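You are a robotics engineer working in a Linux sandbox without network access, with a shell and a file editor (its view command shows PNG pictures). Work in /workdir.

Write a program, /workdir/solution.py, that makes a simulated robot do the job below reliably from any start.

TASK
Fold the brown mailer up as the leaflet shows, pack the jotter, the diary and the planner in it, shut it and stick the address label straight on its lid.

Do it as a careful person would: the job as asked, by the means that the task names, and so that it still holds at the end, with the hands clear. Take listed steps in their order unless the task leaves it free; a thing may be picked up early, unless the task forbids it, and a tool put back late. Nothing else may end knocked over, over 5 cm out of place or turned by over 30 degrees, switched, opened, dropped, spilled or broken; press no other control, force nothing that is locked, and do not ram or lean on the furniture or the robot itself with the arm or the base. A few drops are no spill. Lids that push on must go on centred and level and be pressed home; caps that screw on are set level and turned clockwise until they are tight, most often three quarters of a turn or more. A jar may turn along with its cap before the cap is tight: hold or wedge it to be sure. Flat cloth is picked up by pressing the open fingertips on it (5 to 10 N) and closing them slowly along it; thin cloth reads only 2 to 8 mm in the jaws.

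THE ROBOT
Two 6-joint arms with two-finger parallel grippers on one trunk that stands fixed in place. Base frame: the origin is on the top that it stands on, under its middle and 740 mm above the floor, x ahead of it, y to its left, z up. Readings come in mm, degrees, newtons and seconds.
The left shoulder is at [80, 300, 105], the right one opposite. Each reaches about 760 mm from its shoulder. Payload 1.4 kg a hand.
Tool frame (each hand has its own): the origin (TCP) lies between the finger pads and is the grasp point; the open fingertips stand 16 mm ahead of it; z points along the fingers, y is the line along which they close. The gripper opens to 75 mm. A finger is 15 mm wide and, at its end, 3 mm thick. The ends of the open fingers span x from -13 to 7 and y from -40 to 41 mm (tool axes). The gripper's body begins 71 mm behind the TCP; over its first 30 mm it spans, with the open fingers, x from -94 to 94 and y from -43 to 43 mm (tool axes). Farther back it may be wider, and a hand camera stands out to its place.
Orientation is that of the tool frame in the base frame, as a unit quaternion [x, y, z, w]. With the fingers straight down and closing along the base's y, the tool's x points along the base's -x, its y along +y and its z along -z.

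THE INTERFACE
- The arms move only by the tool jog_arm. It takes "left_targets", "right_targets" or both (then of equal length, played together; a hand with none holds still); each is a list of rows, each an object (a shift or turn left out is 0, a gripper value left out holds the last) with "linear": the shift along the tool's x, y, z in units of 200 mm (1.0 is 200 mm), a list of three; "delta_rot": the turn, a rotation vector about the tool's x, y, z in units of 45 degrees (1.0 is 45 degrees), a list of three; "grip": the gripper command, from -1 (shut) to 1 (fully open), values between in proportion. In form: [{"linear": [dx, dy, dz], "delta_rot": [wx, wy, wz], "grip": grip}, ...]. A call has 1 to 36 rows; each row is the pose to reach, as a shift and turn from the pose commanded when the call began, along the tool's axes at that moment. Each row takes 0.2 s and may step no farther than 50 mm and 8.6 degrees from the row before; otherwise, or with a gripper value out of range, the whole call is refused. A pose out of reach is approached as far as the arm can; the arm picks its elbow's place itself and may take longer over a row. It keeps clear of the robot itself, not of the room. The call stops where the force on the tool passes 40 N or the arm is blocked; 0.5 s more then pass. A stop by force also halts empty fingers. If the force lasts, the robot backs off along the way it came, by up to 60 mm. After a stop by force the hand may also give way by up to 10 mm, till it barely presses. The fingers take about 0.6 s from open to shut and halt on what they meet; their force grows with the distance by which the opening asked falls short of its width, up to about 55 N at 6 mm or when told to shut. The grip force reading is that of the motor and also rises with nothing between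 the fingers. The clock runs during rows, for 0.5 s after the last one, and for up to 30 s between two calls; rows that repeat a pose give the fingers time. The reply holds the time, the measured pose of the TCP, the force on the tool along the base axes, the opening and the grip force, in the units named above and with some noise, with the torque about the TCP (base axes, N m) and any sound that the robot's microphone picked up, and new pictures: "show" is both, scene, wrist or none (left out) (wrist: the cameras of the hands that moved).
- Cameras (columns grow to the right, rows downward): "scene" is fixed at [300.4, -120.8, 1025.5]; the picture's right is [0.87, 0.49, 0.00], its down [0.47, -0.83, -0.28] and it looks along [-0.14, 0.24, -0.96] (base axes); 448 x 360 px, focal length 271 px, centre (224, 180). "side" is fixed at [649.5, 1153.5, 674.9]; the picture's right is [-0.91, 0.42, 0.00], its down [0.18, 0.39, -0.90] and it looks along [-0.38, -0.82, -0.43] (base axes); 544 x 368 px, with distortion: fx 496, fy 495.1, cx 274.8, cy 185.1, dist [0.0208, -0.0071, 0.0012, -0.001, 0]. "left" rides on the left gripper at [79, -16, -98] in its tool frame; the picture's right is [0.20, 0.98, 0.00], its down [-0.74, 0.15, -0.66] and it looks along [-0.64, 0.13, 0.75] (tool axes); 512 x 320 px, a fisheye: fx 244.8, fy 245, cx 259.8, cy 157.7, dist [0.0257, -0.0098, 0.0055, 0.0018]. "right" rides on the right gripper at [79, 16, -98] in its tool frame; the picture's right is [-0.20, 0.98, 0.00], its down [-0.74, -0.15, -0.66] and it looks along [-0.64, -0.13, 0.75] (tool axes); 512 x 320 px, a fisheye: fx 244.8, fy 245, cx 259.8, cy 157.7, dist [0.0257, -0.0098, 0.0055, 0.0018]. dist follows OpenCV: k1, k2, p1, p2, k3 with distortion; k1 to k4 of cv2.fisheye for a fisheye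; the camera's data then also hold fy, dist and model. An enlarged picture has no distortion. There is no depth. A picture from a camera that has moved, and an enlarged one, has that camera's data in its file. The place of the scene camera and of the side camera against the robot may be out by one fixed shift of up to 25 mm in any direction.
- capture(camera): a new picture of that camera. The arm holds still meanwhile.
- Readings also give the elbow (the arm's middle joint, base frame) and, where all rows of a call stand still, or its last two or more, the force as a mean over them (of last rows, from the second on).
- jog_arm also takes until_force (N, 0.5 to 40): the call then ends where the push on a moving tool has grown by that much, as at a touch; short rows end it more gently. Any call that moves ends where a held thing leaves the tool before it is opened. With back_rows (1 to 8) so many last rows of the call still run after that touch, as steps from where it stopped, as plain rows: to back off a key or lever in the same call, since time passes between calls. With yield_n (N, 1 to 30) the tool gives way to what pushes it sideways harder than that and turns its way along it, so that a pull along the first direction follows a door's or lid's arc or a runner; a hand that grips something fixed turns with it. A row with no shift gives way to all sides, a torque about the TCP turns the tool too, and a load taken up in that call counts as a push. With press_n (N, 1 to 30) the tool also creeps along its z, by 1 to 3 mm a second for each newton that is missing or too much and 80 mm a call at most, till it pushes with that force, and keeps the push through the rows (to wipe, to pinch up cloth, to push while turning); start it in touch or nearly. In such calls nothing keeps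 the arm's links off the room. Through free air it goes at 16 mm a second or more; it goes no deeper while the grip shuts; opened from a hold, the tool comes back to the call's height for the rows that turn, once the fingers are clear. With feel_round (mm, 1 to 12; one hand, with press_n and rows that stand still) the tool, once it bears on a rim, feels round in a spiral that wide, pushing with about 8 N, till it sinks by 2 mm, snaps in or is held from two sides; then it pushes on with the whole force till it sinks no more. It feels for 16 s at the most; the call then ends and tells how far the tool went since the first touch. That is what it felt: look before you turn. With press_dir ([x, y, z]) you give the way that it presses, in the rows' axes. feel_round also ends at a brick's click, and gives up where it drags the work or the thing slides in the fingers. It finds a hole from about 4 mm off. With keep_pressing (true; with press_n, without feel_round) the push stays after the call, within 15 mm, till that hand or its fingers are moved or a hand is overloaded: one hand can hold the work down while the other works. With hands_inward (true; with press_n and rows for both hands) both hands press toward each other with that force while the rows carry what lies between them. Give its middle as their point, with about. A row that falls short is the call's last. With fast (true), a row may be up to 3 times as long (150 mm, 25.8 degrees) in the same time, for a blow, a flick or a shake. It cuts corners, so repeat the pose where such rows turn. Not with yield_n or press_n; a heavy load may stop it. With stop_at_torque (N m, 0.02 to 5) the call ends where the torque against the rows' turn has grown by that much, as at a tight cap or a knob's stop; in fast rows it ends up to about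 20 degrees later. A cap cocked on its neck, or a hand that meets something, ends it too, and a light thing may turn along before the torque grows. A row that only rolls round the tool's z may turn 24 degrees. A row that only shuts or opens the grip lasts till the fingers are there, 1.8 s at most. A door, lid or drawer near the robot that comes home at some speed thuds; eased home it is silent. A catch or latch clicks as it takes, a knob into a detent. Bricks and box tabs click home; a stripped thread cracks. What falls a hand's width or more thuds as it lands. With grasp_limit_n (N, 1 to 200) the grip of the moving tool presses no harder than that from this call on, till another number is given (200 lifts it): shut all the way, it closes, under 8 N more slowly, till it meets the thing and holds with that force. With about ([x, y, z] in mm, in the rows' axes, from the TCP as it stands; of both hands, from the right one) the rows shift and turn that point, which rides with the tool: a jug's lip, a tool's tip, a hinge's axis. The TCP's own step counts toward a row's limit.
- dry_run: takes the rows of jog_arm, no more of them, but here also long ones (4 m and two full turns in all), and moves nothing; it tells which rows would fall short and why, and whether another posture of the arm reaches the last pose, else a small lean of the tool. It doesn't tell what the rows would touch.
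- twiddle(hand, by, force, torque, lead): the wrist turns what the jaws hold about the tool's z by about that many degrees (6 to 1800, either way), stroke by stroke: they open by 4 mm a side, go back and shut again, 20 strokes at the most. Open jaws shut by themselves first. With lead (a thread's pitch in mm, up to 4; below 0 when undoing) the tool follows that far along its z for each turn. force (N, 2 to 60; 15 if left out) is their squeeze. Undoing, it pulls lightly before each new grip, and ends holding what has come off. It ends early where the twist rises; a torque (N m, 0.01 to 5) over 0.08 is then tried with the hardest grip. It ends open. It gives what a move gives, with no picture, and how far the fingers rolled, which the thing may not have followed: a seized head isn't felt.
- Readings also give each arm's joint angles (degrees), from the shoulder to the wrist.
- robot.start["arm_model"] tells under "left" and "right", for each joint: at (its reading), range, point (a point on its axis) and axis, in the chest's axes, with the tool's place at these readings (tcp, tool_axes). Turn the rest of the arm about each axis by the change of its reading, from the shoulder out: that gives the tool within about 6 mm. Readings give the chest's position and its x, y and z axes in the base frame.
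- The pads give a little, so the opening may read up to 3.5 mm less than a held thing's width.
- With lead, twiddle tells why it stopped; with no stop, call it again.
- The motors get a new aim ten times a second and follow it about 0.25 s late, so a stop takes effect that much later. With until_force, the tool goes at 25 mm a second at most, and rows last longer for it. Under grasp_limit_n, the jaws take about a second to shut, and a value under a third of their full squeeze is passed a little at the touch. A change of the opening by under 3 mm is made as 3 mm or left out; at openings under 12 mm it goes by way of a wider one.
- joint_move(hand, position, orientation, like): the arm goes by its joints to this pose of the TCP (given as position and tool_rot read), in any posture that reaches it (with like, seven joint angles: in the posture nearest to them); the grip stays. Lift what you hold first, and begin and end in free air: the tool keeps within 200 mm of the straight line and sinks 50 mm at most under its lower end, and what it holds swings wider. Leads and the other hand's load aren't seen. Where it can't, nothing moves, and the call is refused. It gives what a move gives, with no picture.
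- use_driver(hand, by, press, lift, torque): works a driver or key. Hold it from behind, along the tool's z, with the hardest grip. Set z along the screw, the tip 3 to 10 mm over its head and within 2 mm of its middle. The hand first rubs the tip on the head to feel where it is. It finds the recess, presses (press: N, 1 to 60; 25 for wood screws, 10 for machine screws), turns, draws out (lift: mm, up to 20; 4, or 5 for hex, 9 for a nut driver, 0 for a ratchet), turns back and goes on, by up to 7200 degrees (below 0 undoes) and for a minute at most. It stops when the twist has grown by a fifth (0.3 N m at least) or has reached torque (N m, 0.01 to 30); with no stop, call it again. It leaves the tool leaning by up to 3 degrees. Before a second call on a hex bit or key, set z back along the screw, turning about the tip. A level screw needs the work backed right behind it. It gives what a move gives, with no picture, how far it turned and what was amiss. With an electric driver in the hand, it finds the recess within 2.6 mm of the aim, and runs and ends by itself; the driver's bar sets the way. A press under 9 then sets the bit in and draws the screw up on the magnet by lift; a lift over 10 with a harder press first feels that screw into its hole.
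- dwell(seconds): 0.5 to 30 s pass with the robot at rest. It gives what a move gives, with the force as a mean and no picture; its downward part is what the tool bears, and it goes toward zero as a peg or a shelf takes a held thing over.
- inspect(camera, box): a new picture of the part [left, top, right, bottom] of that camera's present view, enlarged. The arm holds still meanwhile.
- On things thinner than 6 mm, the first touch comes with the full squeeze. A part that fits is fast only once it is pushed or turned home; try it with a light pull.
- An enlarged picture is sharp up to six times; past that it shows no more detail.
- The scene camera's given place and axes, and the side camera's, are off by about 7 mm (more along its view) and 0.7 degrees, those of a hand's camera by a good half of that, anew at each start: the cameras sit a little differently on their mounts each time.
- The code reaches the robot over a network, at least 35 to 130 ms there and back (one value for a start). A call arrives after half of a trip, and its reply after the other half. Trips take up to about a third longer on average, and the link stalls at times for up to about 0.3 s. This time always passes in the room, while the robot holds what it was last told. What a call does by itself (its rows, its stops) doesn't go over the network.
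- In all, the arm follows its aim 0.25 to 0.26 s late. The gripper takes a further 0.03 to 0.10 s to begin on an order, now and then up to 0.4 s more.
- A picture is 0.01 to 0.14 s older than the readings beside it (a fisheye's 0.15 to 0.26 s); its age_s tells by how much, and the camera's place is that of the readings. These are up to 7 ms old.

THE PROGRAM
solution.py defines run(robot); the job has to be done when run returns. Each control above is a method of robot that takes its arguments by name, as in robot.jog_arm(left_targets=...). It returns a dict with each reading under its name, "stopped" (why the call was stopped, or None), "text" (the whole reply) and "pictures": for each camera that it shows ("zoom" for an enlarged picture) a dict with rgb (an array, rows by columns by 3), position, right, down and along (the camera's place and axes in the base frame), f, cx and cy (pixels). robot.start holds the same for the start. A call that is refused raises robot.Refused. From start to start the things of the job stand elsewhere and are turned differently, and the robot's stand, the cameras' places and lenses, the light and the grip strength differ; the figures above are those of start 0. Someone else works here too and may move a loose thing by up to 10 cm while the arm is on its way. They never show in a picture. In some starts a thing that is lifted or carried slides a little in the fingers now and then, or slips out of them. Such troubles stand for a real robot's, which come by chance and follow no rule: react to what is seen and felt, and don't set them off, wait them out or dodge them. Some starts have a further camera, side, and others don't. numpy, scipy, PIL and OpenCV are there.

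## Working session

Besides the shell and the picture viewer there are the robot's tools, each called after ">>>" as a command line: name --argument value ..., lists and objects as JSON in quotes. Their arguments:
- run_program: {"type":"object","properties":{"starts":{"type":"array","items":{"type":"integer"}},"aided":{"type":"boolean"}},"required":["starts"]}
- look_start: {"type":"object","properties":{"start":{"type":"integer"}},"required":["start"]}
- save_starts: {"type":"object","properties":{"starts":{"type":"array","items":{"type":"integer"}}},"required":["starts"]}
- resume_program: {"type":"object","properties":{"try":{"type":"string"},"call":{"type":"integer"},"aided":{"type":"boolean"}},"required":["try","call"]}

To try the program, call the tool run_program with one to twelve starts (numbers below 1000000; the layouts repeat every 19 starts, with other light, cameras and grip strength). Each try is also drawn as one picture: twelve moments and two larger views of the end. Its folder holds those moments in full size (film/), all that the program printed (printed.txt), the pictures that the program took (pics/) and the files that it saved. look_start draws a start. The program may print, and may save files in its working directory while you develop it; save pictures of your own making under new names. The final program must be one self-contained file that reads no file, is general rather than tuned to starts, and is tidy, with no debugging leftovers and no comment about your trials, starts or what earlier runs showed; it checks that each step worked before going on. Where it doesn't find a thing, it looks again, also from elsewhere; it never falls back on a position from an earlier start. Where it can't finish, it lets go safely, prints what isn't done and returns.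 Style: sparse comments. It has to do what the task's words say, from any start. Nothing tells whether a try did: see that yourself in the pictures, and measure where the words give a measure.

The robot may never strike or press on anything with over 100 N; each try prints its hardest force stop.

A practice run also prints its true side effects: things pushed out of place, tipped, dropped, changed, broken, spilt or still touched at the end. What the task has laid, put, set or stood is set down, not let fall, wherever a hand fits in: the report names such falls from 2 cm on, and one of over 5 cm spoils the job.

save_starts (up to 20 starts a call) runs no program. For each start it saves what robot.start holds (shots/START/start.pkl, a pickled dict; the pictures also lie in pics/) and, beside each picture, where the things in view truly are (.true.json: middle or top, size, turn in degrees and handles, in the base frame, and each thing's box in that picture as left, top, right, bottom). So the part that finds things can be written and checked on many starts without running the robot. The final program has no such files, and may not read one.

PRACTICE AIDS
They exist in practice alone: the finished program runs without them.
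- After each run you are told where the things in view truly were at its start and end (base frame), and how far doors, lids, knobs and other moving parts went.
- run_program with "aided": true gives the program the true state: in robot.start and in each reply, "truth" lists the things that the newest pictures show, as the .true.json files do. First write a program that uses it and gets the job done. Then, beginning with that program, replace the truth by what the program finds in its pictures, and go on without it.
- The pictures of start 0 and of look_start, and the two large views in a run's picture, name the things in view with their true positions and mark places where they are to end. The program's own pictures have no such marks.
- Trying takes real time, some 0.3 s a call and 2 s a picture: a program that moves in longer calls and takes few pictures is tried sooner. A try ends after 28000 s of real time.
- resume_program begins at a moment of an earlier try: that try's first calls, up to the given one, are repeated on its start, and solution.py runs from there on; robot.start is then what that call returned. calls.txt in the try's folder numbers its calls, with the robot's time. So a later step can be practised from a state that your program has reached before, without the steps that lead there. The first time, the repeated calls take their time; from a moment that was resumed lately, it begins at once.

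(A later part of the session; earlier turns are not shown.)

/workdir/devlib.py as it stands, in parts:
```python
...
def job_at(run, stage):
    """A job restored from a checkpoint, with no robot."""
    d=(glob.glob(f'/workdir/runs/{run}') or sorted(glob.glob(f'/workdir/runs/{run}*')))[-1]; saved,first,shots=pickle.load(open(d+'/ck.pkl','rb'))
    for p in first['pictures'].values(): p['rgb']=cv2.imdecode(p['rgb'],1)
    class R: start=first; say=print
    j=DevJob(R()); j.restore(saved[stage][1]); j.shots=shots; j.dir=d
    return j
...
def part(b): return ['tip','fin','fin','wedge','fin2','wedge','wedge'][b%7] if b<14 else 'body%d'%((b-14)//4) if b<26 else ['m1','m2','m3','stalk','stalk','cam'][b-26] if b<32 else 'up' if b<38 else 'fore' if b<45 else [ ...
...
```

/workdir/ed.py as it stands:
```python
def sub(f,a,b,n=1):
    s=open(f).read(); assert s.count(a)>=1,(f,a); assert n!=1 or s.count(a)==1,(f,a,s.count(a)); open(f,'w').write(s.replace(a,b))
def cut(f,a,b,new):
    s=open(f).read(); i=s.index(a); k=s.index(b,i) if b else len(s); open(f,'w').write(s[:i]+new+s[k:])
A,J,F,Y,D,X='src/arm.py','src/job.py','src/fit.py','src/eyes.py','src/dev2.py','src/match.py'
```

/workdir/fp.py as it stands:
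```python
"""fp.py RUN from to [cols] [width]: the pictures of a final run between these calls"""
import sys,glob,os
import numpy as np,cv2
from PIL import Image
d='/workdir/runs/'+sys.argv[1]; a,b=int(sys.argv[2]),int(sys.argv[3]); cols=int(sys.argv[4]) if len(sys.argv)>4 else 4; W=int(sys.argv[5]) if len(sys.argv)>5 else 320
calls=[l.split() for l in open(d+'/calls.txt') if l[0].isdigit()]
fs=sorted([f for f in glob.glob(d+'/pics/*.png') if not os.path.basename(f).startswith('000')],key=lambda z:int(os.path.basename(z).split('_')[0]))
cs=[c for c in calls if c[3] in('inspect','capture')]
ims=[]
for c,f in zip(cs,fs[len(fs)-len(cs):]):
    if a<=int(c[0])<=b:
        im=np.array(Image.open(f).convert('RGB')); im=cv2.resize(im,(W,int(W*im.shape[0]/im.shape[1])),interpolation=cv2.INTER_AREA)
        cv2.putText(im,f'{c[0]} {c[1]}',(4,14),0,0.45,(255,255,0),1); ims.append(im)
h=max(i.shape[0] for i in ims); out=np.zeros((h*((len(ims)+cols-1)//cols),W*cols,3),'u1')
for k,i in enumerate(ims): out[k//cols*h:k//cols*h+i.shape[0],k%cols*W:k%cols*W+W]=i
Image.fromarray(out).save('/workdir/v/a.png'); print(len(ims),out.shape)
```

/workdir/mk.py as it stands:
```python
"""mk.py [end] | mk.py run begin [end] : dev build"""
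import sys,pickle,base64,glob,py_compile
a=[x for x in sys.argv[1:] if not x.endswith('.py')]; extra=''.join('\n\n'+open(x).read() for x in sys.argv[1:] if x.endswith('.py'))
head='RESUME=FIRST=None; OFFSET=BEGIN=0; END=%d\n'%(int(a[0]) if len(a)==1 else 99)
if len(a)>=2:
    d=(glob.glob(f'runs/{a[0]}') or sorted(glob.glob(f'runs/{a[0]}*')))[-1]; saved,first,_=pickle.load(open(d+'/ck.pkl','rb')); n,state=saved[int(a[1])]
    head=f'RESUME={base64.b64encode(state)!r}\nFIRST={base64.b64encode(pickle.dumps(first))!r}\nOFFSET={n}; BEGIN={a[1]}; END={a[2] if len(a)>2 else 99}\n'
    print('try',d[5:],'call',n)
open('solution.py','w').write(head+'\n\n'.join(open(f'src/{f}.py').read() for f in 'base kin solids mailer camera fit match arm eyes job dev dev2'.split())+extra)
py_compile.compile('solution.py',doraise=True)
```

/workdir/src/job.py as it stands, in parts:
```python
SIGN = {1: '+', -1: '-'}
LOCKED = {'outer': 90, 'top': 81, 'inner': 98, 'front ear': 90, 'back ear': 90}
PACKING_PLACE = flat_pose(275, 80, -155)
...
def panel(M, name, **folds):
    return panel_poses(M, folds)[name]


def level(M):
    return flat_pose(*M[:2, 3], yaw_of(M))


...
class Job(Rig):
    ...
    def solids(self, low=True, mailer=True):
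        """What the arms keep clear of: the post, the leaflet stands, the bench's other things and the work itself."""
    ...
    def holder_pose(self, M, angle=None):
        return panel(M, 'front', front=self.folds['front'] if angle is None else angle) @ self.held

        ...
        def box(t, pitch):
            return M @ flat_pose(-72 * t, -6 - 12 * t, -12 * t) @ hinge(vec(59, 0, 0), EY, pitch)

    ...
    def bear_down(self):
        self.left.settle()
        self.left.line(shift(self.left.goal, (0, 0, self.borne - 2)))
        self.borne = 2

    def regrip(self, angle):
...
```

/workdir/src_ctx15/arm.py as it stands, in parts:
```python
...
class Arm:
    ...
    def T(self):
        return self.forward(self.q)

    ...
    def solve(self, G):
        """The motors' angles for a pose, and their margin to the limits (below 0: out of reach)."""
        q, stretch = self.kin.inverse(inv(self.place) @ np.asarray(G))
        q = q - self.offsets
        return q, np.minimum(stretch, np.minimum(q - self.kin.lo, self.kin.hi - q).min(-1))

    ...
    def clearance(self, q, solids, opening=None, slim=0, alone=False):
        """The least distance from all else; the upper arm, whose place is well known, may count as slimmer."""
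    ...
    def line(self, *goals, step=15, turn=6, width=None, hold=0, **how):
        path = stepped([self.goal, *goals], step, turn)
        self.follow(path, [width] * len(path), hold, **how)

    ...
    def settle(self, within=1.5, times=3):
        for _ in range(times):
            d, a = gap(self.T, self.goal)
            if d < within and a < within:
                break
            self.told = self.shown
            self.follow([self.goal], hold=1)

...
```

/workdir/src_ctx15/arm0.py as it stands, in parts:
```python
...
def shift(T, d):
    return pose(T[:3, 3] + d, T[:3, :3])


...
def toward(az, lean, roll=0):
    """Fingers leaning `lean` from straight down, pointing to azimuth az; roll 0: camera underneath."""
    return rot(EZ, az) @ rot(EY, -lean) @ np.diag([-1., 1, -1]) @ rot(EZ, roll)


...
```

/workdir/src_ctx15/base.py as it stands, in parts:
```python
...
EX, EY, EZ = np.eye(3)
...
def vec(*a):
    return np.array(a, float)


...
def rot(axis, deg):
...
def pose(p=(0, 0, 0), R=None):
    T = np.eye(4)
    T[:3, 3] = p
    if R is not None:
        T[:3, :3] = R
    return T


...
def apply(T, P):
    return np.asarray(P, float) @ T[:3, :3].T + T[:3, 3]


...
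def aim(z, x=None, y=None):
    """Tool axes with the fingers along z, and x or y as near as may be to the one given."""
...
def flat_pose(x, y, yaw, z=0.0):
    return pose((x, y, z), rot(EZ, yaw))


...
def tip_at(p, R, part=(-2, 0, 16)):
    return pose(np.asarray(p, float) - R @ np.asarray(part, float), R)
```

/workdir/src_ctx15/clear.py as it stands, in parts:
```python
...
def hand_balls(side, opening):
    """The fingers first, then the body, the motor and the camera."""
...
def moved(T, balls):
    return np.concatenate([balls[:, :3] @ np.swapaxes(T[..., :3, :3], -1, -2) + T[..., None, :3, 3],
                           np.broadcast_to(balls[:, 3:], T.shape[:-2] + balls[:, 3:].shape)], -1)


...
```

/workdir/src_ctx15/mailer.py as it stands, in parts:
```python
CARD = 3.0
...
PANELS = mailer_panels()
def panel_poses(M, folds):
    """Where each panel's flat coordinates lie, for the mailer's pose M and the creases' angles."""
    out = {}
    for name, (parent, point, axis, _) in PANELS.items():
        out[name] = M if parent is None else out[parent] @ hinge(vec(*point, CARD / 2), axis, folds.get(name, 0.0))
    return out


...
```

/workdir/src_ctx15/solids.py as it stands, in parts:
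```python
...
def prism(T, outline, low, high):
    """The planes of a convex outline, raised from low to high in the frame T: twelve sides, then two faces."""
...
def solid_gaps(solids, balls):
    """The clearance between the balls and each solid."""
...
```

```bash
cd /workdir; awk '/#### stage 15/,/#### stage 21/' runs/087_start146/log.txt | cut -c1-200 | grep -v "^\[[0-9]*\] l " | head -60
```

```text
[246] #### stage 15 set_for_roll[1] 23:40:00
[249] # look 250 was (275,150,0) 170 t0,0 is (272,148,0) 171 t-0,-0 f=89 fe+=100 fe-=90 b=88 be-=90 o-=90 t-=82 i-=97 | m5 err (0,-0,-0) -0 t0,0 
[253] #### stage 16 roll_side[1] 23:40:05
[254] # look 255 was (272,148,0) 171 t0,0 is (274,148,0) 171 t-0,0 f=90 fe+=100 fe-=90 b=88 be-=90 o-=90 t-=82 i-=97 | m6 err (1,0,-0) 0 t0,-0 
[255] r 718.8 [277, -85, 73] e [51, -44, 5] 12 F [3, 1, 1] o 0.0 
[256] r 721.0 [226, -42, 66] e [0, -1, -1] 0 F [2, 1, 0] o 0.0 
[257] r 724.0 [241, 48, 108] e [-1, -5, -5] 1 F [0, -4, 0] o 0.0 
[258] r 726.0 [240, 40, 90] e [1, 2, 7] 1 F [-1, -2, 3] o 50.6 
[259] r 733.4 [247, 58, 44] e [3, 1, 7] 1 F [0, 2, 15] o 10.0 
[260] r 734.2 [248, 57, 44] e [3, 0, 6] 1 F [0, -2, 11] o 8.6 
[261] r 735.6 [248, 57, 44] e [3, 0, 6] 1 F [0, -1, 11] o 9.0 
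[262] ! 738.2 [248, 57, 28] e [3, 0, 9] 2 F [-1, -2, 17] o 9.4 {'heard': 'click, click'}
[263] r 739.2 [246, 54, 19] e [1, -3, 0] 1 F [-2, -5, 1] o 20.4 
[264] r 741.0 [246, 55, 105] e [1, -2, -2] 1 F [0, -1, -1] o 20.4 
[267] r 750.5 [496, -270, 189] e [-4, 0, -1] 1 F [-2, 1, -2] o 20.4 
[268] r 751.5 [500, -271, 190] e [0, -1, 0] 0 F [-2, 0, -1] o 20.4 
[269] # look 270 was (273,148,0) 171 t0,0 is (276,151,0) 172 t-0,-0 f=90 fe-=90 b=89 l=-3 be-=90 o-=90 t-=82 i-=97 | m7 err (-0,1,-0) -0 t0,0 
[269] #### stage 17 set_for_packing 23:40:37
[272] # in place 7.8648953 7.783688 0.1
[279] #### stage 18 pack['jotter', 0] 23:40:47
[280] # look 281 was (275,80,0) -155 t0,0 is (273,81,0) -155 t0,-0 f=90 fe+=90 b=89 l=-3 be+=90 o+=90 t+=82 i+=98 w+=10 | m7 err (0,1,-0) -0 t-0,0 
[281] r 774.4 [501, -271, 190] e [1, -1, 0] 0 F [-2, 0, 0] o 75.0 
[282] r 778.6 [350, -228, 78] e [0, 0, -1] 0 F [4, 1, 1] o 75.0 
[283] # sight jotter 0.7891092 [0.0, 0.0] (4,-1,0) -180 t0,0
[284] r 779.6 [350, -229, 65] e [0, -1, 1] 0 F [0, 0, 1] o 75.0 
[285] r 781.8 [349, -229, 20] e [-1, -1, 1] 0 F [0, 0, 0] o 75.0 
[286] r 783.4 [350, -229, 19] e [0, -1, 0] 0 F [-1, -1, 0] o 53.0 
[287] r 790.1 [267, 76, 103] e [-4, -1, -1] 0 F [-2, -3, -1] o 53.0 
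[288] r 791.1 [271, 77, 103] e [0, 0, -1] 0 F [0, 3, 0] o 53.0 
[289] # in place 13.200791 11.717157 1.5
[290] r 794.4 [273, 79, 23] e [2, 2, 0] 1 F [-2, -7, -1] o 53.0 
[291] r 795.4 [273, 80, 24] e [2, 3, 1] 1 F [1, 1, 1] o 60.0 
[292] r 797.2 [273, 78, 102] e [2, 1, -2] 1 F [-1, 0, -2] o 60.0 
[293] r 805.5 [498, -272, 191] e [-2, -2, 1] 0 F [2, 0, 2] o 60.0 
[294] r 806.5 [499, -271, 190] e [-1, -1, 0] 0 F [-2, 0, -1] o 60.0 
[295] # look 296 was (273,80,0) -155 t0,0 is (276,82,0) -160 t0,0 f=89 fe+=90 b=89 l=-4 be+=90 o+=90 t+=82 i+=98 w+=10 | m6 err (1,0,-0) -1 t-0,-0 
[296] # packed jotter 0.8906182 (2,-2,0) 4 t0,0
[296] #### stage 19 pack['diary', 1] 23:41:05
[297] # look 298 was (275,82,0) -160 t0,0 is (276,82,0) -160 t0,0 f=89 fe+=90 b=89 l=-4 be+=90 o+=90 t+=82 i+=98 w+=10 | m6 err (1,0,-0) -0 t-0,-0 
[298] r 808.8 [501, -270, 190] e [1, 0, 0] 0 F [-2, 1, -1] o 75.0 
[299] r 813.4 [349, -305, 79] e [-1, 1, 0] 1 F [1, 0, 1] o 75.0 
[300] # sight diary 0.8704182 [1.0, 2.5] (4,-0,0) -180 t0,0
[301] r 814.5 [350, -304, 65] e [-1, 0, 1] 0 F [1, 0, 2] o 75.0 
[302] r 816.8 [351, -304, 20] e [0, 0, 1] 0 F [0, -1, 1] o 75.0 
[303] r 818.3 [350, -304, 19] e [-1, -1, 0] 0 F [-1, 0, 1] o 53.2 
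[304] r 826.4 [264, 95, 104] e [-3, 0, 0] 0 F [-3, -6, -3] o 53.0 
[305] r 827.1 [264, 96, 104] e [-3, 0, 0] 0 F [-1, -1, -1] o 53.0 
[306] r 828.1 [266, 94, 105] e [-1, -1, 1] 0 F [-1, -3, -1] o 53.0 
[307] # in place 11.939228 10.521301 1.1
[308] r 831.0 [267, 96, 39] e [0, 0, 0] 0 F [-2, -7, -2] o 53.0 
[309] r 832.1 [267, 95, 38] e [1, -1, -1] 0 F [1, 4, 0] o 60.0 
[310] r 833.7 [268, 95, 104] e [1, -1, 0] 0 F [2, 4, 2] o 60.0 
[311] r 842.6 [487, -76, 238] e [-13, 194, 48] 41 F [-4, -1, -3] o 60.0 
[312] r 845.0 [500, -269, 191] e [0, 1, 1] 0 F [-4, -1, -3] o 60.0 
[313] # look 314 was (275,82,0) -160 t0,0 is (276,82,0) -160 t0,0 f=89 fe+=90 b=89 l=-4 be+=90 o+=90 t+=82 i+=98 w+=10 | m6 err (1,0,-0) -1 t-0,-0 
[314] # packed diary 0.8693962 (-2,2,-0) 0 t0,0
[314] #### stage 20 pack['planner', 2] 23:41:24
[315] # look 316 was (275,81,0) -160 t0,0 is (276,82,0) -160 t0,0 f=89 fe+=90 b=89 l=-4 be+=90 o+=90 t+=82 i+=98 w+=10 | m6 err (1,0,-0) -0 t-0,-0 
[316] r 847.3 [499, -270, 191] e [-1, 0, 1] 0 F [3, -1, 0] o 75.0 
[317] r 851.9 [351, -415, 79] e [1, 1, 0] 0 F [-1, 1, -1] o 75.0 
```

```bash
cd /workdir; awk '/#### stage 11/,/#### stage 15/' runs/086_start146/log.txt | cut -c1-200; grep gauge runs/086_start146/log.txt;  awk '/#### stage 14/,/#### stage 15/' runs/086_start148/log.txt | cut -c1-200
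```

```text
[210] #### stage 11 hold_for[1] 23:17:39
[211] l 576.4 [367, 199, 95] e [0, -1, 0] 0 F [-2, 0, 0] o 60.4 
[212] l 584.6 [264, 48, 99] e [-1, 0, 2] 1 F [0, 2, -1] o 60.4 
[213] l 585.4 [264, 48, 98] e [-1, 0, 0] 1 F [2, -2, 0] o 60.4 
[214] # in place 4.7744246 4.73973 0.2
[215] l 587.5 [274, 66, 48] e [-2, 0, 2] 1 F [0, -1, 1] o 60.4 
[216] l 588.7 [275, 66, 48] e [-1, 1, 2] 0 F [0, 0, 1] o 2.2 
[217] l 596.5 [217, 193, 51] e [-13, -46, 4] 23 F [-2, 0, -2] o 2.0 
[218] l 598.9 [229, 240, 48] e [-2, 1, 2] 0 F [2, 0, 5] o 2.0 
[219] l 599.9 [229, 240, 48] e [-1, 1, 1] 0 F [0, 1, 14] o 2.2 
[220] l 600.9 [229, 240, 47] e [-2, 1, 0] 1 F [0, 0, 18] o 2.2 
[221] l 601.9 [229, 240, 46] e [-2, 1, 0] 1 F [-2, 0, 17] o 2.2 
[222] l 602.7 [229, 240, 46] e [-2, 1, 1] 1 F [-1, 0, 22] o 2.2 
[223] # look 224 was (275,160,0) 168 t0,0 is (274,162,1) 169 t0,0 f=90 fe+=-11 fe-=90 b=88 be-=90 o-=90 t-=82 i-=97 | m5 err (1,1,-1) -0 t-0,-0 
[223] #### stage 12 fold_ear[1, 'back'] 23:17:55
[224] r 604.0 [500, -270, 190] e [0, 0, 0] 0 F [1, 1, 0] o 0.0 
[225] r 610.7 [332, -40, 73] e [1, -1, 0] 0 F [2, 1, -1] o 0.0 
[226] r 612.5 [333, 4, 49] e [0, -1, 1] 0 F [2, 0, 0] o 0.0 
[227] r 617.1 [296, 89, 51] e [-1, 0, 0] 0 F [-2, -4, 0] o 0.0 
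[229] r 641.6 [278, 18, 50] e [1, 0, 0] 0 F [0, 0, 1] o 0.0 
[230] r 643.2 [259, -37, 89] e [1, 0, 0] 0 F [1, 2, 0] o 0.0 
[231] # look 232 was (273,161,0) 168 t0,0 is (275,161,0) 169 t0,1 f=89 fe-=90 b=89 be-=90 o-=90 t-=82 i-=97 | m6 err (1,0,-0) -1 t-0,-1 
[231] # ear 3.083788
[231] #### stage 13 fold_ear[1, 'front'] 23:18:25
[232] r 646.4 [152, 6, 83] e [0, 0, 0] 0 F [0, -2, -2] o 0.0 
[233] r 648.0 [161, 39, 46] e [0, -2, -1] 0 F [0, -3, 2] o 0.0 
[234] r 652.6 [223, 101, 46] e [2, -1, -1] 1 F [-1, -5, 0] o 0.0 
[236] r 675.4 [216, 29, 46] e [0, -2, -1] 0 F [3, 2, 0] o 0.0 
[237] r 677.0 [210, -20, 94] e [0, 0, -1] 1 F [1, 2, 0] o 0.0 
[238] # look 239 was (274,161,0) 168 t0,0 is (278,160,0) 170 t0,1 f=89 fe+=100 fe-=90 b=89 be-=90 o-=90 t-=82 i-=97 | m5 err (1,0,-0) -0 t-0,-1 
[238] # ear 20.8356
[238] #### stage 14 raise_flap[1] 23:18:48
[239] l 680.0 [225, 237, 53] e [12, -1, 0] 4 F [0, 0, 10] o 2.0 
[240] r 685.7 [284, -121, 70] e [1, 0, 1] 0 F [0, 1, 0] o 0.0 
[241] r 688.3 [280, -51, 43] e [0, 0, 0] 1 F [-2, -1, 1] o 0.0 
[242] l 690.1 [225, 222, 47] e [12, -3, 0] 3 F [-2, 1, 12] o 2.0 
[243] r 696.3 [278, 52, 109] e [2, -7, -6] 3 F [0, -7, 0] o 0.0 
[244] r 698.5 [282, -76, 87] e [0, 0, -1] 0 F [3, 1, -2] o 0.0 
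[245] r 703.5 [500, -270, 190] e [0, 0, 0] 1 F [5, 1, 2] o 0.0 
[246] # look 247 was (275,160,0) -178 t0,0 is (291,160,2) -177 t0,3 f=88 fe+=100 fe-=90 b=88 be-=90 o-=90 t-=82 i-=97 | m5 err (2,1,-2) -1 t0,-3 l=4
[246] # flap 5.3898344 17.964334
[246] #### stage 15 right_back[1] 23:19:13
[44] # gauge (3,1,0) 1 t0,0
[240] #### stage 14 raise_flap[1] 23:19:10
[241] l 687.0 [213, 239, 53] e [-1, 1, 0] 1 F [2, -1, 0] o 2.2 
[242] r 692.7 [283, -121, 69] e [0, 1, 1] 1 F [-3, 2, 1] o 0.0 
[243] r 695.2 [279, -51, 44] e [-1, 1, 1] 0 F [3, -1, 0] o 0.0 
[244] l 697.0 [216, 224, 46] e [1, -2, 0] 1 F [-2, 0, -1] o 2.2 
[245] r 703.2 [277, 56, 114] e [1, -3, -1] 1 F [-1, -8, 3] o 0.0 
[246] r 705.2 [280, -77, 87] e [-1, 0, -1] 0 F [-1, 1, -2] o 0.0 
[247] r 710.9 [499, -268, 189] e [-1, 2, -1] 0 F [-4, 0, -3] o 0.0 
[248] # look 249 was (275,160,0) -178 t0,0 is (273,162,0) -178 t-0,0 f=90 fe+=98 fe-=90 b=89 l=-5 be-=90 o-=90 t-=82 i-=97 | m7 err (0,-0,-0) 0 t0,-0 
[248] # flap 6.598237 21.048857
[248] #### stage 15 right_back[1] 23:19:34
```

```bash
cd /workdir; python3 fp.py 086_start146 220 260 3 420
```

```text
7 (1011, 1260, 3)
```

```bash
cd /workdir; cat > e1.py <<'E'
from devlib import *
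j=job_at('086_start146',14); arm=j.right; M=level(j.M)
def report(tag,path,s,cases):
  for back,lid,wing in cases:
    P=panel_poses(M,{**j.folds,'back':back,'lid':lid,'wing'+SIGN[s]:wing}); n='wing'+SIGN[s]
    S=[prism(P[n],PANELS[n][3],0,CARD)]
    g=[np.array([solid_gaps(S,b[None])[0] for b in moved(G,hand_balls('right',0))]) for G in path]
    k=np.argmin([x.min() for x in g])
    print(tag,s,back,lid,[int(x.min()) for x in g], part(g[k].argmin()))
for s in (1,-1):
  cases=((88,0,0),(89,-5,0)) if s>0 else ((71,-3,0),(86,-3,0))
  def at(u, z, lean):
    return M @ tip_at((0, s * (98 + u), z), rot(EX, -s * lean) @ aim(-EZ, x=s * EX))
  arc = [at(105 * math.cos(a), 105 * math.sin(a), 60 - 6 * a) for a in np.radians(range(23, 96, 6))]
  report('flap',arc,s,cases)
  x, first, last = (-99, vec(80, 60, 70), vec(135, 50, 20)); end='back'; name='back ear'+SIGN[s]; wall=88
  def at(a):
    az, lean, roll = first + (last - first) * max(a, 0) / 165
    folds = {name: a, end: np.interp(a, (90, 160), (wall, min(wall, 68) if end == 'back' and s < 0 else wall - 2))}
    p = apply(panel(M, name, **folds), (x, s * 136, -4))
    return tip_at(p, M[:3, :3] @ toward(-s * az, lean, -s * roll))
  report('ear',[at(-30)@pose((0,0,-50))]+[at(a) for a in range(-30,169,15)],s,cases)
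E
python3 e1.py
```

```text
flap 1 88 0 [89, 79, 72, 63, 54, 46, 39, 33, 22, 11, 0, -11, -14] wedge
flap 1 89 -5 [90, 80, 73, 64, 55, 48, 41, 33, 22, 11, 0, -9, -9] wedge
ear 1 88 0 [49, 25, 30, 34, 33, 31, 29, 29, 29, 29, 30, 29, 27, 22, 12] body1
ear 1 89 -5 [48, 25, 30, 34, 33, 31, 30, 30, 31, 32, 32, 32, 27, 22, 16] body1
flap -1 71 -3 [115, 109, 103, 98, 94, 90, 83, 74, 64, 55, 46, 44, 41] cam
flap -1 86 -3 [101, 94, 86, 79, 73, 67, 63, 60, 56, 44, 37, 34, 31] cam
ear -1 71 -3 [41, 25, 31, 36, 41, 47, 51, 54, 57, 57, 52, 45, 36, 25, 21] fin
ear -1 86 -3 [47, 25, 30, 34, 33, 32, 33, 33, 34, 36, 33, 29, 21, 15, 8] body1
```

View /workdir/v/a.png

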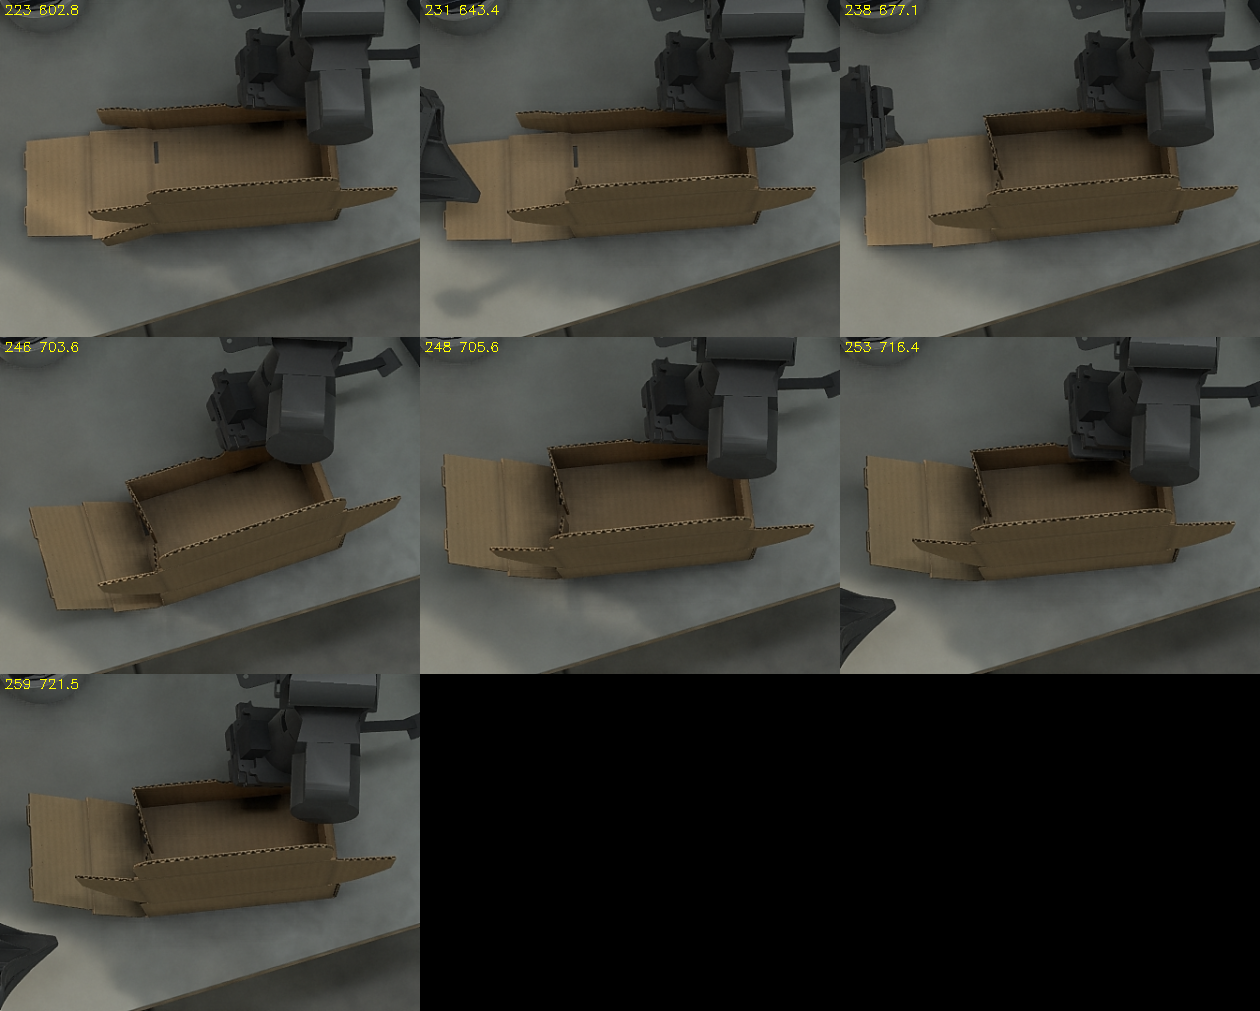

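```bash
cd /workdir; for d in runs/08[56]_*; do awk -v d=${d#runs/} 'BEGIN{printf "%s", substr(d,10)} /#### stage/{if(s==5||s==8||s==9||s==11||s==14||s==15) printf " |%s %s", s, last; s=$4} /^\[[0-9]+\] l /{match($0,/e \[[^]]*\]/); e=substr($0,RSTART+2,RLENGTH-2); match($0,/F \[[^]]*\]/); f=substr($0,RSTART+3,RLENGTH-4); n=split(f,a,", "); last=e" "a[3]}  END{print ""}' $d/log.txt; done | sed 's/, /,/g' | cut -c1-200
```

```text
104 |5 [-1,-1,2] 5 |8 [1,-2,2] 2 |9 [0,0,2] 6 |11 [-1,0,0] 4 |14 [0,-1,0] 0 |15 [-1,0,1] 9
107 |5 [0,-1,2] 15 |8 [-3,-3,1] 2 |9 [0,-1,2] 4 |11 [0,0,2] 12 |14 [1,1,0] 5 |15 [0,-1,2] 4
118 |5 [0,0,2] 15 |8 [1,1,0] 12 |9 [1,0,1] 4 |11 [-1,0,2] 11 |14 [0,-2,0] 1 |15 [0,0,2] 4
125 |5 [1,0,2] 8 |8 [1,-2,2] 1 |9 [0,0,2] 8 |11 [-2,0,1] 11 |14 [0,-2,0] 4 |15 [0,0,1] 6
126 |5 [-1,0,0] 2 |8 [0,-1,1] 0 |9 [0,0,1] 1 |11 [-1,-1,2] 16 |14 [3,1,0] 7 |15 [0,0,2] 4
128 |5 [1,0,3] 16 |8 [-4,0,1] 9 |9 [-1,0,1] 5 |11 [0,1,3] 9 |14 [0,1,1] 7 |15 [1,1,2] 11
131 |5 [0,0,2] 1 |8 [0,-1,2] 0 |9 [0,0,2] 6 |11 [-1,1,1] 10 |14 [1,-2,0] 0 |15 [0,0,1] 8
135 |5 [0,1,1] 8 |8 [0,-1,0] 1 |9 [0,0,2] 6 |11 [1,1,1] 6 |14 [2,-3,0] 0 |15 [0,0,2] 9
57 |5 [0,0,2] 7 |8 [0,-1,1] 2 |9 [0,1,0] 3 |11 [0,-3,1] 12 |14 [3,8,-1] 11 |15 [0,1,1] 8
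61 |5 [-1,0,2] 8 |8 [0,-1,0] -1 |9 [-1,1,1] 3 |11 [-1,1,2] 8 |14 [0,0,0] 0 |15 [0,1,2] 8
63 |5 [-1,-1,1] 6 |8 [0,-2,2] 1 |9 [0,1,1] 0 |11 [1,-2,2] 5 |14 [3,12,0] 13 |15 [0,0,1] 4
72 |5 [0,-1,1] 1 |8 [1,-2,0] 1 |9 [0,-1,1] 3 |11 [-1,-1,1] 3 |14 [0,0,0] 0 |15 [0,0,2] 13
140 |5 [0,-1,2] 12 |8 [0,-2,1] 8 |9 [0,0,2] 6 |11 [0,0,2] 11 |14 [6,0,0] 5 |15 [0,1,1] 8
141 |5 [1,-1,2] 18 |8 [-3,4,0] 11 |9 [0,0,1] 3 |11 [0,-1,0] 1 |14 [0,-4,0] -1 |15 [0,0,1] 4
142 |5 [1,0,2] 7 |8 [2,-2,1] 1 |9 [0,0,2] 4 |11 [-1,-2,1] 12 |14 [0,-1,0] 6 |15 [1,-1,1] 4
143 |5 [0,1,1] 2 |8 [0,-1,0] 0 |9 [0,0,1] 0 |11 [0,-1,0] 2 |14 [1,-1,0] -1 |15 [0,0,2] 13
144 |5 [-1,-1,2] 5 |8 [1,0,1] 2 |9 [0,0,2] 4 |11 [0,-1,0] 4 |14 [2,0,-1] 0 |15 [1,0,2] 7
146 |5 [-2,-1,2] 8 |8 [0,-2,0] 0 |9 [-1,0,1] 4 |11 [-2,1,1] 22 |14 [12,-3,0] 12 |15 [0,0,2] 6
148 |5 [-1,0,2] 8 |8 [2,0,0] 1 |9 [1,-1,1] 4 |11 [-1,-1,1] 3 |14 [1,-2,0] -1 |15 [0,1,2] 5
149 |5 [-1,0,1] 7 |8 [0,-2,1] 2 |9 [0,0,1] 1 |11 [-1,-1,2] 11 |14 [1,2,0] 9 |15 [1,1,2] 9
151 |5 [-1,0,1] 7 |8 [0,-1,1] 2 |9 [-1,0,1] 6 |11 [0,0,1] 5 |14 [1,-2,0] 0 |15 [0,-1,2] 10
153 |5 [0,1,0] 6 |8 [1,-1,0] 1 |9 [0,0,2] 4 |11 [-3,0,2] 26 |14 [15,-1,0] 14 |15 [1,1,1] 6
155 |5 [-1,-1,2] 5 |8 [1,-1,1] 1 |9 [0,0,1] 2 |11 [0,0,2] 6 |14 [0,-1,1] -1 |15 [0,1,2] 8
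57 |5 [-1,0,1] 4 |8 [2,0,2] 2 |9 [0,-1,2] 6 |11 [-1,0,2] 14 |14 [3,-2,0] 5 |15 [0,0,2] 7
```

```bash
cd /workdir; cat > e1.py <<'E'
from devlib import *
j=job_at('086_start146',14); arm=j.right; M=flat_pose(275,160,182); s=1
j.M=M
j.left.q=j.left.solve(j.holder_pose(M))[0]
def report(tag,path):
    P=panel_poses(M,{**j.folds,'back':89,'lid':0}); n='wing'+SIGN[s]
    S=[prism(P[n],PANELS[n][3],0,CARD)]
    g=[np.array([solid_gaps(S,b[None])[0] for b in moved(G,hand_balls('right',0))]) for G in path]
    k=np.argmin([x.min() for x in g])
    q,m=arm.solve(path)
    print(tag,[int(x.min()) for x in g][-6:], part(g[k].argmin()),'margin',m.round()[::2],'room',arm.clearance(q,j.solids(True,False),0).round()[::2])
for pitch,x in ((0,0),(15,10),(20,0),(20,10),(25,6),(30,6)):
  def at(u, z, lean):
    t=np.interp(z,(60,95),(0,1))
    return M @ tip_at((x*t, s * (98 + u), z), rot(EX, -s * lean) @ rot(EY,pitch*t)@ aim(-EZ, x=s * EX))
  arc = [at(105 * math.cos(a), 105 * math.sin(a), 60 - 6 * a) for a in np.radians(range(23, 96, 6))]
  report((pitch,x),arc)
E
python3 e1.py
```

```text
(0, 0) [31, 22, 11, 0, -11, -13] wedge margin [38. 40. 43. 46. 48. 51. 54.] room [34. 55. 59. 60. 59. 57. 55.]
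(15, 10) [49, 39, 30, 22, 15, 14] wedge margin [38. 40. 37. 36. 39. 43. 47.] room [34. 55. 69. 75. 76. 74. 71.]
(20, 0) [47, 41, 31, 22, 15, 13] wedge margin [38. 40. 36. 34. 37. 41. 46.] room [34. 55. 70. 77. 77. 75. 72.]
(20, 10) [55, 45, 37, 29, 23, 22] wedge margin [38. 40. 35. 33. 35. 40. 44.] room [34. 55. 71. 79. 79. 77. 74.]
(25, 6) [55, 50, 41, 33, 28, 26] wedge margin [38. 40. 33. 30. 33. 37. 42.] room [34. 55. 72. 81. 81. 78. 75.]
(30, 6) [59, 55, 48, 41, 35, 34] wedge margin [38. 40. 31. 28. 30. 35. 39.] room [34. 55. 71. 83. 83. 80. 77.]
```

```bash
cd /workdir; cat > e1.py <<'E'
from ed import *
sub(J,'''        def at(u, z, lean):
            return M @ tip_at((0, s * (98 + u), z), rot(EX, -s * lean) @ aim(-EZ, x=s * EX))
''','''        def at(u, z, lean):
            past_wing = np.interp(z, (60, 95), (0, 10 if s > 0 else 0))
            return M @ tip_at((past_wing, s * (98 + u), z), rot(EX, -s * lean) @ rot(EY, 2 * past_wing) @ aim(-EZ, x=s * EX))
''')
sub(J,'''        self.left.settle()
        self.left.line(shift(self.left.goal, (0, 0, self.borne - 2)))
        self.borne = 2
''','''        arm, self.borne = self.left, 2
        arm.goal = shift(arm.goal, (0, 0, max(0, arm.T[2, 3] - arm.goal[2, 3])))
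        arm.settle()
        arm.line(shift(arm.goal, (0, 0, -self.borne)))
''')
E
python3 e1.py
python3 mk.py
```

```text
(no output)
```

>>> run_program --starts '[156,157,158,159,160,161,162,163,164,165,166,167]' --aided true

```text
start 156: the program ran to its end; ended at 1501 s after 551 calls; force stops 0; side effects: none; picture: runs/088_start156/film.png
truly, at the start (base frame, mm): brown mailer middle [182.0, 125.0, 2.0], turned 100.0 degrees; jotter middle [239.0, -173.0, 8.0], turned 91.0 degrees; brown mailer inside top [178.0, 124.0, 3.0], turned 100.0 degrees; diary middle [135.0, -195.0, 8.0], turned 86.0 degrees; planner middle [5.0, -100.0, 8.0], turned 99.0 degrees; address label middle [235.0, 454.0, 75.0], turned 83.0 degrees; brown mailer right front ear middle [249.0, 260.0, 2.0], turned to -0.0 degrees (shut 90.0, open 0.0); spare roller middle [208.0, -350.0, 17.0], turned 90.0 degrees; brown mailer front wall middle [271.0, 141.0, 2.0], turned to 0.0 degrees (shut 90.0, open 0.0); brown mailer right outer wall middle [158.0, 254.0, 2.0], turned to -0.0 degrees (shut 90.0, open 0.0); brown mailer right wall top middle [152.0, 289.0, 2.0], turned to 0.0 degrees (shut 90.0, open 0.0); label feeder middle [192.0, 460.0, 38.0], turned 83.0 degrees; brown mailer right inner wall middle [146.0, 324.0, 2.0], turned to 0.0 degrees (shut 90.0, open 0.0); brown mailer left inner wall middle [217.0, -74.0, 2.0], turned to 0.0 degrees (shut 90.0, open 0.0); brown mailer left front ear middle [292.0, 21.0, 2.0], turned to -0.0 degrees (shut 90.0, open 0.0); nylon spacer middle [148.0, -500.0, 122.0], turned 90.0 degrees
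truly, at the end (base frame, mm): brown mailer middle [225.0, 84.0, 2.0], turned 138.0 degrees; jotter middle [226.0, 90.0, 11.0], turned 50.0 degrees; brown mailer inside top [222.0, 81.0, 3.0], turned 138.0 degrees; diary middle [229.0, 85.0, 26.0], turned 48.0 degrees; planner middle [230.0, 86.0, 42.0], turned 47.0 degrees; address label middle [225.0, 81.0, 66.0], turned -43.0 degrees; label feeder middle [192.0, 460.0, 38.0], turned 83.0 degrees; spare roller middle [208.0, -350.0, 17.0], turned 90.0 degrees; brown mailer left wall top middle [296.0, 21.0, 67.0], turned to 83.0 degrees (shut 90.0, open 0.0); brown mailer left back ear middle [275.0, -3.0, 32.0], turned to 89.6 degrees (shut 90.0, open 0.0); brown mailer left outer wall middle [298.0, 18.0, 34.0], turned to 89.6 degrees (shut 90.0, open 0.0); brown mailer left inner wall middle [293.0, 23.0, 35.0], turned to 96.4 degrees (shut 90.0, open 0.0); brown mailer left front ear middle [318.0, 45.0, 33.0], turned to 89.5 degrees (shut 90.0, open 0.0); brown mailer left lid wing middle [285.0, 29.0, 41.0], turned to 103.0 degrees (shut 90.0, open 0.0); bronze bush middle [148.0, -500.0, 178.0], turned 90.0 degrees; steel collar middle [148.0, -500.0, 167.0], turned 90.0 degrees
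truly, parts that move: brown mailer right front ear turns from 90 (shut) to 0 (open) degrees: -0 at the start, -31.5 to 162.6 on the way, 89.5 at the end; brown mailer front wall turns from 90 (shut) to 0 (open) degrees: 0 at the start, 0 to 149.2 on the way, 89.3 at the end; brown mailer right outer wall turns from 90 (shut) to 0 (open) degrees: -0 at the start, -0 to 90.6 on the way, 89.6 at the end; brown mailer right wall top turns from 90 (shut) to 0 (open) degrees: 0 at the start, 0 to 82.9 on the way, 82.8 at the end; brown mailer right inner wall turns from 90 (shut) to 0 (open) degrees: 0 at the start, 0 to 110.8 on the way, 96.5 at the end; brown mailer left inner wall turns from 90 (shut) to 0 (open) degrees: 0 at the start, 0 to 104.2 on the way, 96.4 at the end; brown mailer left front ear turns from 90 (shut) to 0 (open) degrees: -0 at the start, -31.5 to 162.6 on the way, 89.5 at the end; brown mailer left outer wall turns from 90 (shut) to 0 (open) degrees: -0 at the start, -0 to 90.6 on the way, 89.6 at the end

start 157: the program ran to its end; ended at 1394 s after 515 calls; force stops 0; side effects: none; picture: runs/088_start157/film.png
truly, at the start (base frame, mm): brown mailer middle [212.0, 170.0, 2.0], turned 85.0 degrees; jotter middle [317.0, -94.0, 8.0], turned 109.0 degrees; brown mailer inside top [208.0, 170.0, 3.0], turned 85.0 degrees; diary middle [195.0, -138.0, 8.0], turned 87.0 degrees; planner middle [74.0, -103.0, 8.0], turned 85.0 degrees; address label middle [176.0, 510.0, 75.0], turned 111.0 degrees; brown mailer right front ear middle [313.0, 283.0, 2.0], turned to -0.0 degrees (shut 90.0, open 0.0); spare roller middle [258.0, -300.0, 17.0], turned 90.0 degrees; brown mailer front wall middle [303.0, 162.0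, 2.0], turned to 0.0 degrees (shut 90.0, open 0.0); brown mailer right outer wall middle [224.0, 300.0, 2.0], turned to -0.0 degrees (shut 90.0, open 0.0); brown mailer right wall top middle [227.0, 336.0, 2.0], turned to 0.0 degrees (shut 90.0, open 0.0); brown mailer right inner wall middle [230.0, 371.0, 2.0], turned to 0.0 degrees (shut 90.0, open 0.0); nylon spacer middle [198.0, -450.0, 122.0], turned 90.0 degrees; rubber roller middle [198.0, -450.0, 145.0], turned 90.0 degrees; worn roller middle [198.0, -450.0, 99.0], turned 90.0 degrees; steel collar middle [198.0, -450.0, 167.0], turned 90.0 degrees
truly, at the end (base frame, mm): brown mailer middle [226.0, 106.0, 2.0], turned 142.0 degrees; jotter middle [229.0, 110.0, 11.0], turned 52.0 degrees; brown mailer inside top [224.0, 103.0, 3.0], turned 142.0 degrees; diary middle [227.0, 112.0, 26.0], turned 51.0 degrees; planner middle [228.0, 112.0, 42.0], turned 51.0 degrees; address label middle [224.0, 108.0, 66.0], turned -38.0 degrees; spare roller middle [258.0, -300.0, 17.0], turned 90.0 degrees; spindle nut middle [198.0, -450.0, 191.0], turned 90.0 degrees; bronze bush middle [198.0, -450.0, 178.0], turned 90.0 degrees; steel collar middle [198.0, -450.0, 167.0], turned 90.0 degrees; rubber roller middle [198.0, -450.0, 145.0], turned 90.0 degrees; nylon spacer middle [198.0, -450.0, 122.0], turned 90.0 degrees; worn roller middle [198.0, -450.0, 99.0], turned 90.0 degrees; nylon spacer middle [198.0, -450.0, 76.0], turned 90.0 degrees; label feeder middle [136.0, 495.0, 38.0], turned 111.0 degrees; rubber roller middle [198.0, -450.0, 53.0], turned 90.0 degrees
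truly, parts that move: brown mailer right front ear turns from 90 (shut) to 0 (open) degrees: -0 at the start, -31.7 to 160 on the way, 89.5 at the end; brown mailer front wall turns from 90 (shut) to 0 (open) degrees: 0 at the start, 0 to 149.2 on the way, 89.3 at the end; brown mailer right outer wall turns from 90 (shut) to 0 (open) degrees: -0 at the start, -0 to 90.6 on the way, 89.6 at the end; brown mailer right wall top turns from 90 (shut) to 0 (open) degrees: 0 at the start, 0 to 82.7 on the way, 82.7 at the end; brown mailer right inner wall turns from 90 (shut) to 0 (open) degrees: 0 at the start, 0 to 110.2 on the way, 96.6 at the end; brown mailer left front ear turns from 90 (shut) to 0 (open) degrees: -0 at the start, -31.7 to 159.7 on the way, 89.5 at the end; brown mailer left outer wall turns from 90 (shut) to 0 (open) degrees: -0 at the start, -0 to 90.7 on the way, 89.7 at the end; brown mailer back wall turns from 90 (shut) to 0 (open) degrees: -0 at the start, -0.6 to 148.3 on the way, 91.1 at the end

start 158: the program ran to its end; ended at 1514 s after 547 calls; force stops 0; side effects: none; picture: runs/088_start158/film.png
truly, at the start (base frame, mm): brown mailer middle [216.0, 123.0, 2.0], turned 119.0 degrees; jotter middle [300.0, -150.0, 8.0], turned 106.0 degrees; brown mailer inside top [212.0, 121.0, 3.0], turned 119.0 degrees; diary middle [176.0, -170.0, 8.0], turned 88.0 degrees; planner middle [64.0, -151.0, 8.0], turned 82.0 degrees; address label middle [332.0, 460.0, 75.0], turned 85.0 degrees; spare roller middle [258.0, -350.0, 17.0], turned 90.0 degrees; brown mailer front wall middle [295.0, 168.0, 2.0], turned to 0.0 degrees (shut 90.0, open 0.0); brown mailer right front ear middle [235.0, 273.0, 2.0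], turned to -0.0 degrees (shut 90.0, open 0.0); label feeder middle [289.0, 464.0, 38.0], turned 85.0 degrees; brown mailer left front ear middle [354.0, 62.0, 2.0], turned to -0.0 degrees (shut 90.0, open 0.0); brown mailer right outer wall middle [151.0, 237.0, 2.0], turned to -0.0 degrees (shut 90.0, open 0.0); nylon spacer middle [198.0, -500.0, 122.0], turned 90.0 degrees; rubber roller middle [198.0, -500.0, 145.0], turned 90.0 degrees; worn roller middle [198.0, -500.0, 99.0], turned 90.0 degrees; steel collar middle [198.0, -500.0, 167.0], turned 90.0 degrees
truly, at the end (base frame, mm): brown mailer middle [248.0, 97.0, 2.0], turned 145.0 degrees; jotter middle [253.0, 99.0, 11.0], turned 59.0 degrees; brown mailer inside top [246.0, 94.0, 3.0], turned 145.0 degrees; diary middle [251.0, 100.0, 26.0], turned -125.0 degrees; planner middle [250.0, 103.0, 42.0], turned 56.0 degrees; address label middle [249.0, 98.0, 66.0], turned -34.0 degrees; label feeder middle [289.0, 464.0, 38.0], turned 85.0 degrees; spare roller middle [258.0, -350.0, 17.0], turned 90.0 degrees; spindle nut middle [198.0, -500.0, 191.0], turned 90.0 degrees; bronze bush middle [198.0, -500.0, 178.0], turned 90.0 degrees; steel collar middle [198.0, -500.0, 167.0], turned 90.0 degrees; rubber roller middle [198.0, -500.0, 145.0], turned 90.0 degrees; nylon spacer middle [198.0, -500.0, 122.0], turned 90.0 degrees; worn roller middle [198.0, -500.0, 99.0], turned 90.0 degrees; nylon spacer middle [198.0, -500.0, 76.0], turned 90.0 degrees; brown mailer left wall top middle [326.0, 42.0, 67.0], turned to 82.0 degrees (shut 90.0, open 0.0)
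truly, parts that move: brown mailer front wall turns from 90 (shut) to 0 (open) degrees: 0 at the start, 0 to 148.7 on the way, 89.3 at the end; brown mailer right front ear turns from 90 (shut) to 0 (open) degrees: -0 at the start, -29.4 to 165.9 on the way, 89.5 at the end; brown mailer left front ear turns from 90 (shut) to 0 (open) degrees: -0 at the start, -29.4 to 162.4 on the way, 89.5 at the end; brown mailer right outer wall turns from 90 (shut) to 0 (open) degrees: -0 at the start, -0 to 90.6 on the way, 89.6 at the end; brown mailer left inner wall turns from 90 (shut) to 0 (open) degrees: 0 at the start, -0.2 to 108.5 on the way, 97.3 at the end; brown mailer left outer wall turns from 90 (shut) to 0 (open) degrees: -0 at the start, -0 to 90.8 on the way, 89.6 at the end; brown mailer left wall top turns from 90 (shut) to 0 (open) degrees: 0 at the start, -0.2 to 82.5 on the way, 82 at the end; brown mailer left back ear turns from 90 (shut) to 0 (open) degrees: 0 at the start, -27 to 162.9 on the way, 89.5 at the end

start 159: the program ran to its end; ended at 1400 s after 508 calls; force stops 0; side effects: none; picture: runs/088_start159/film.png
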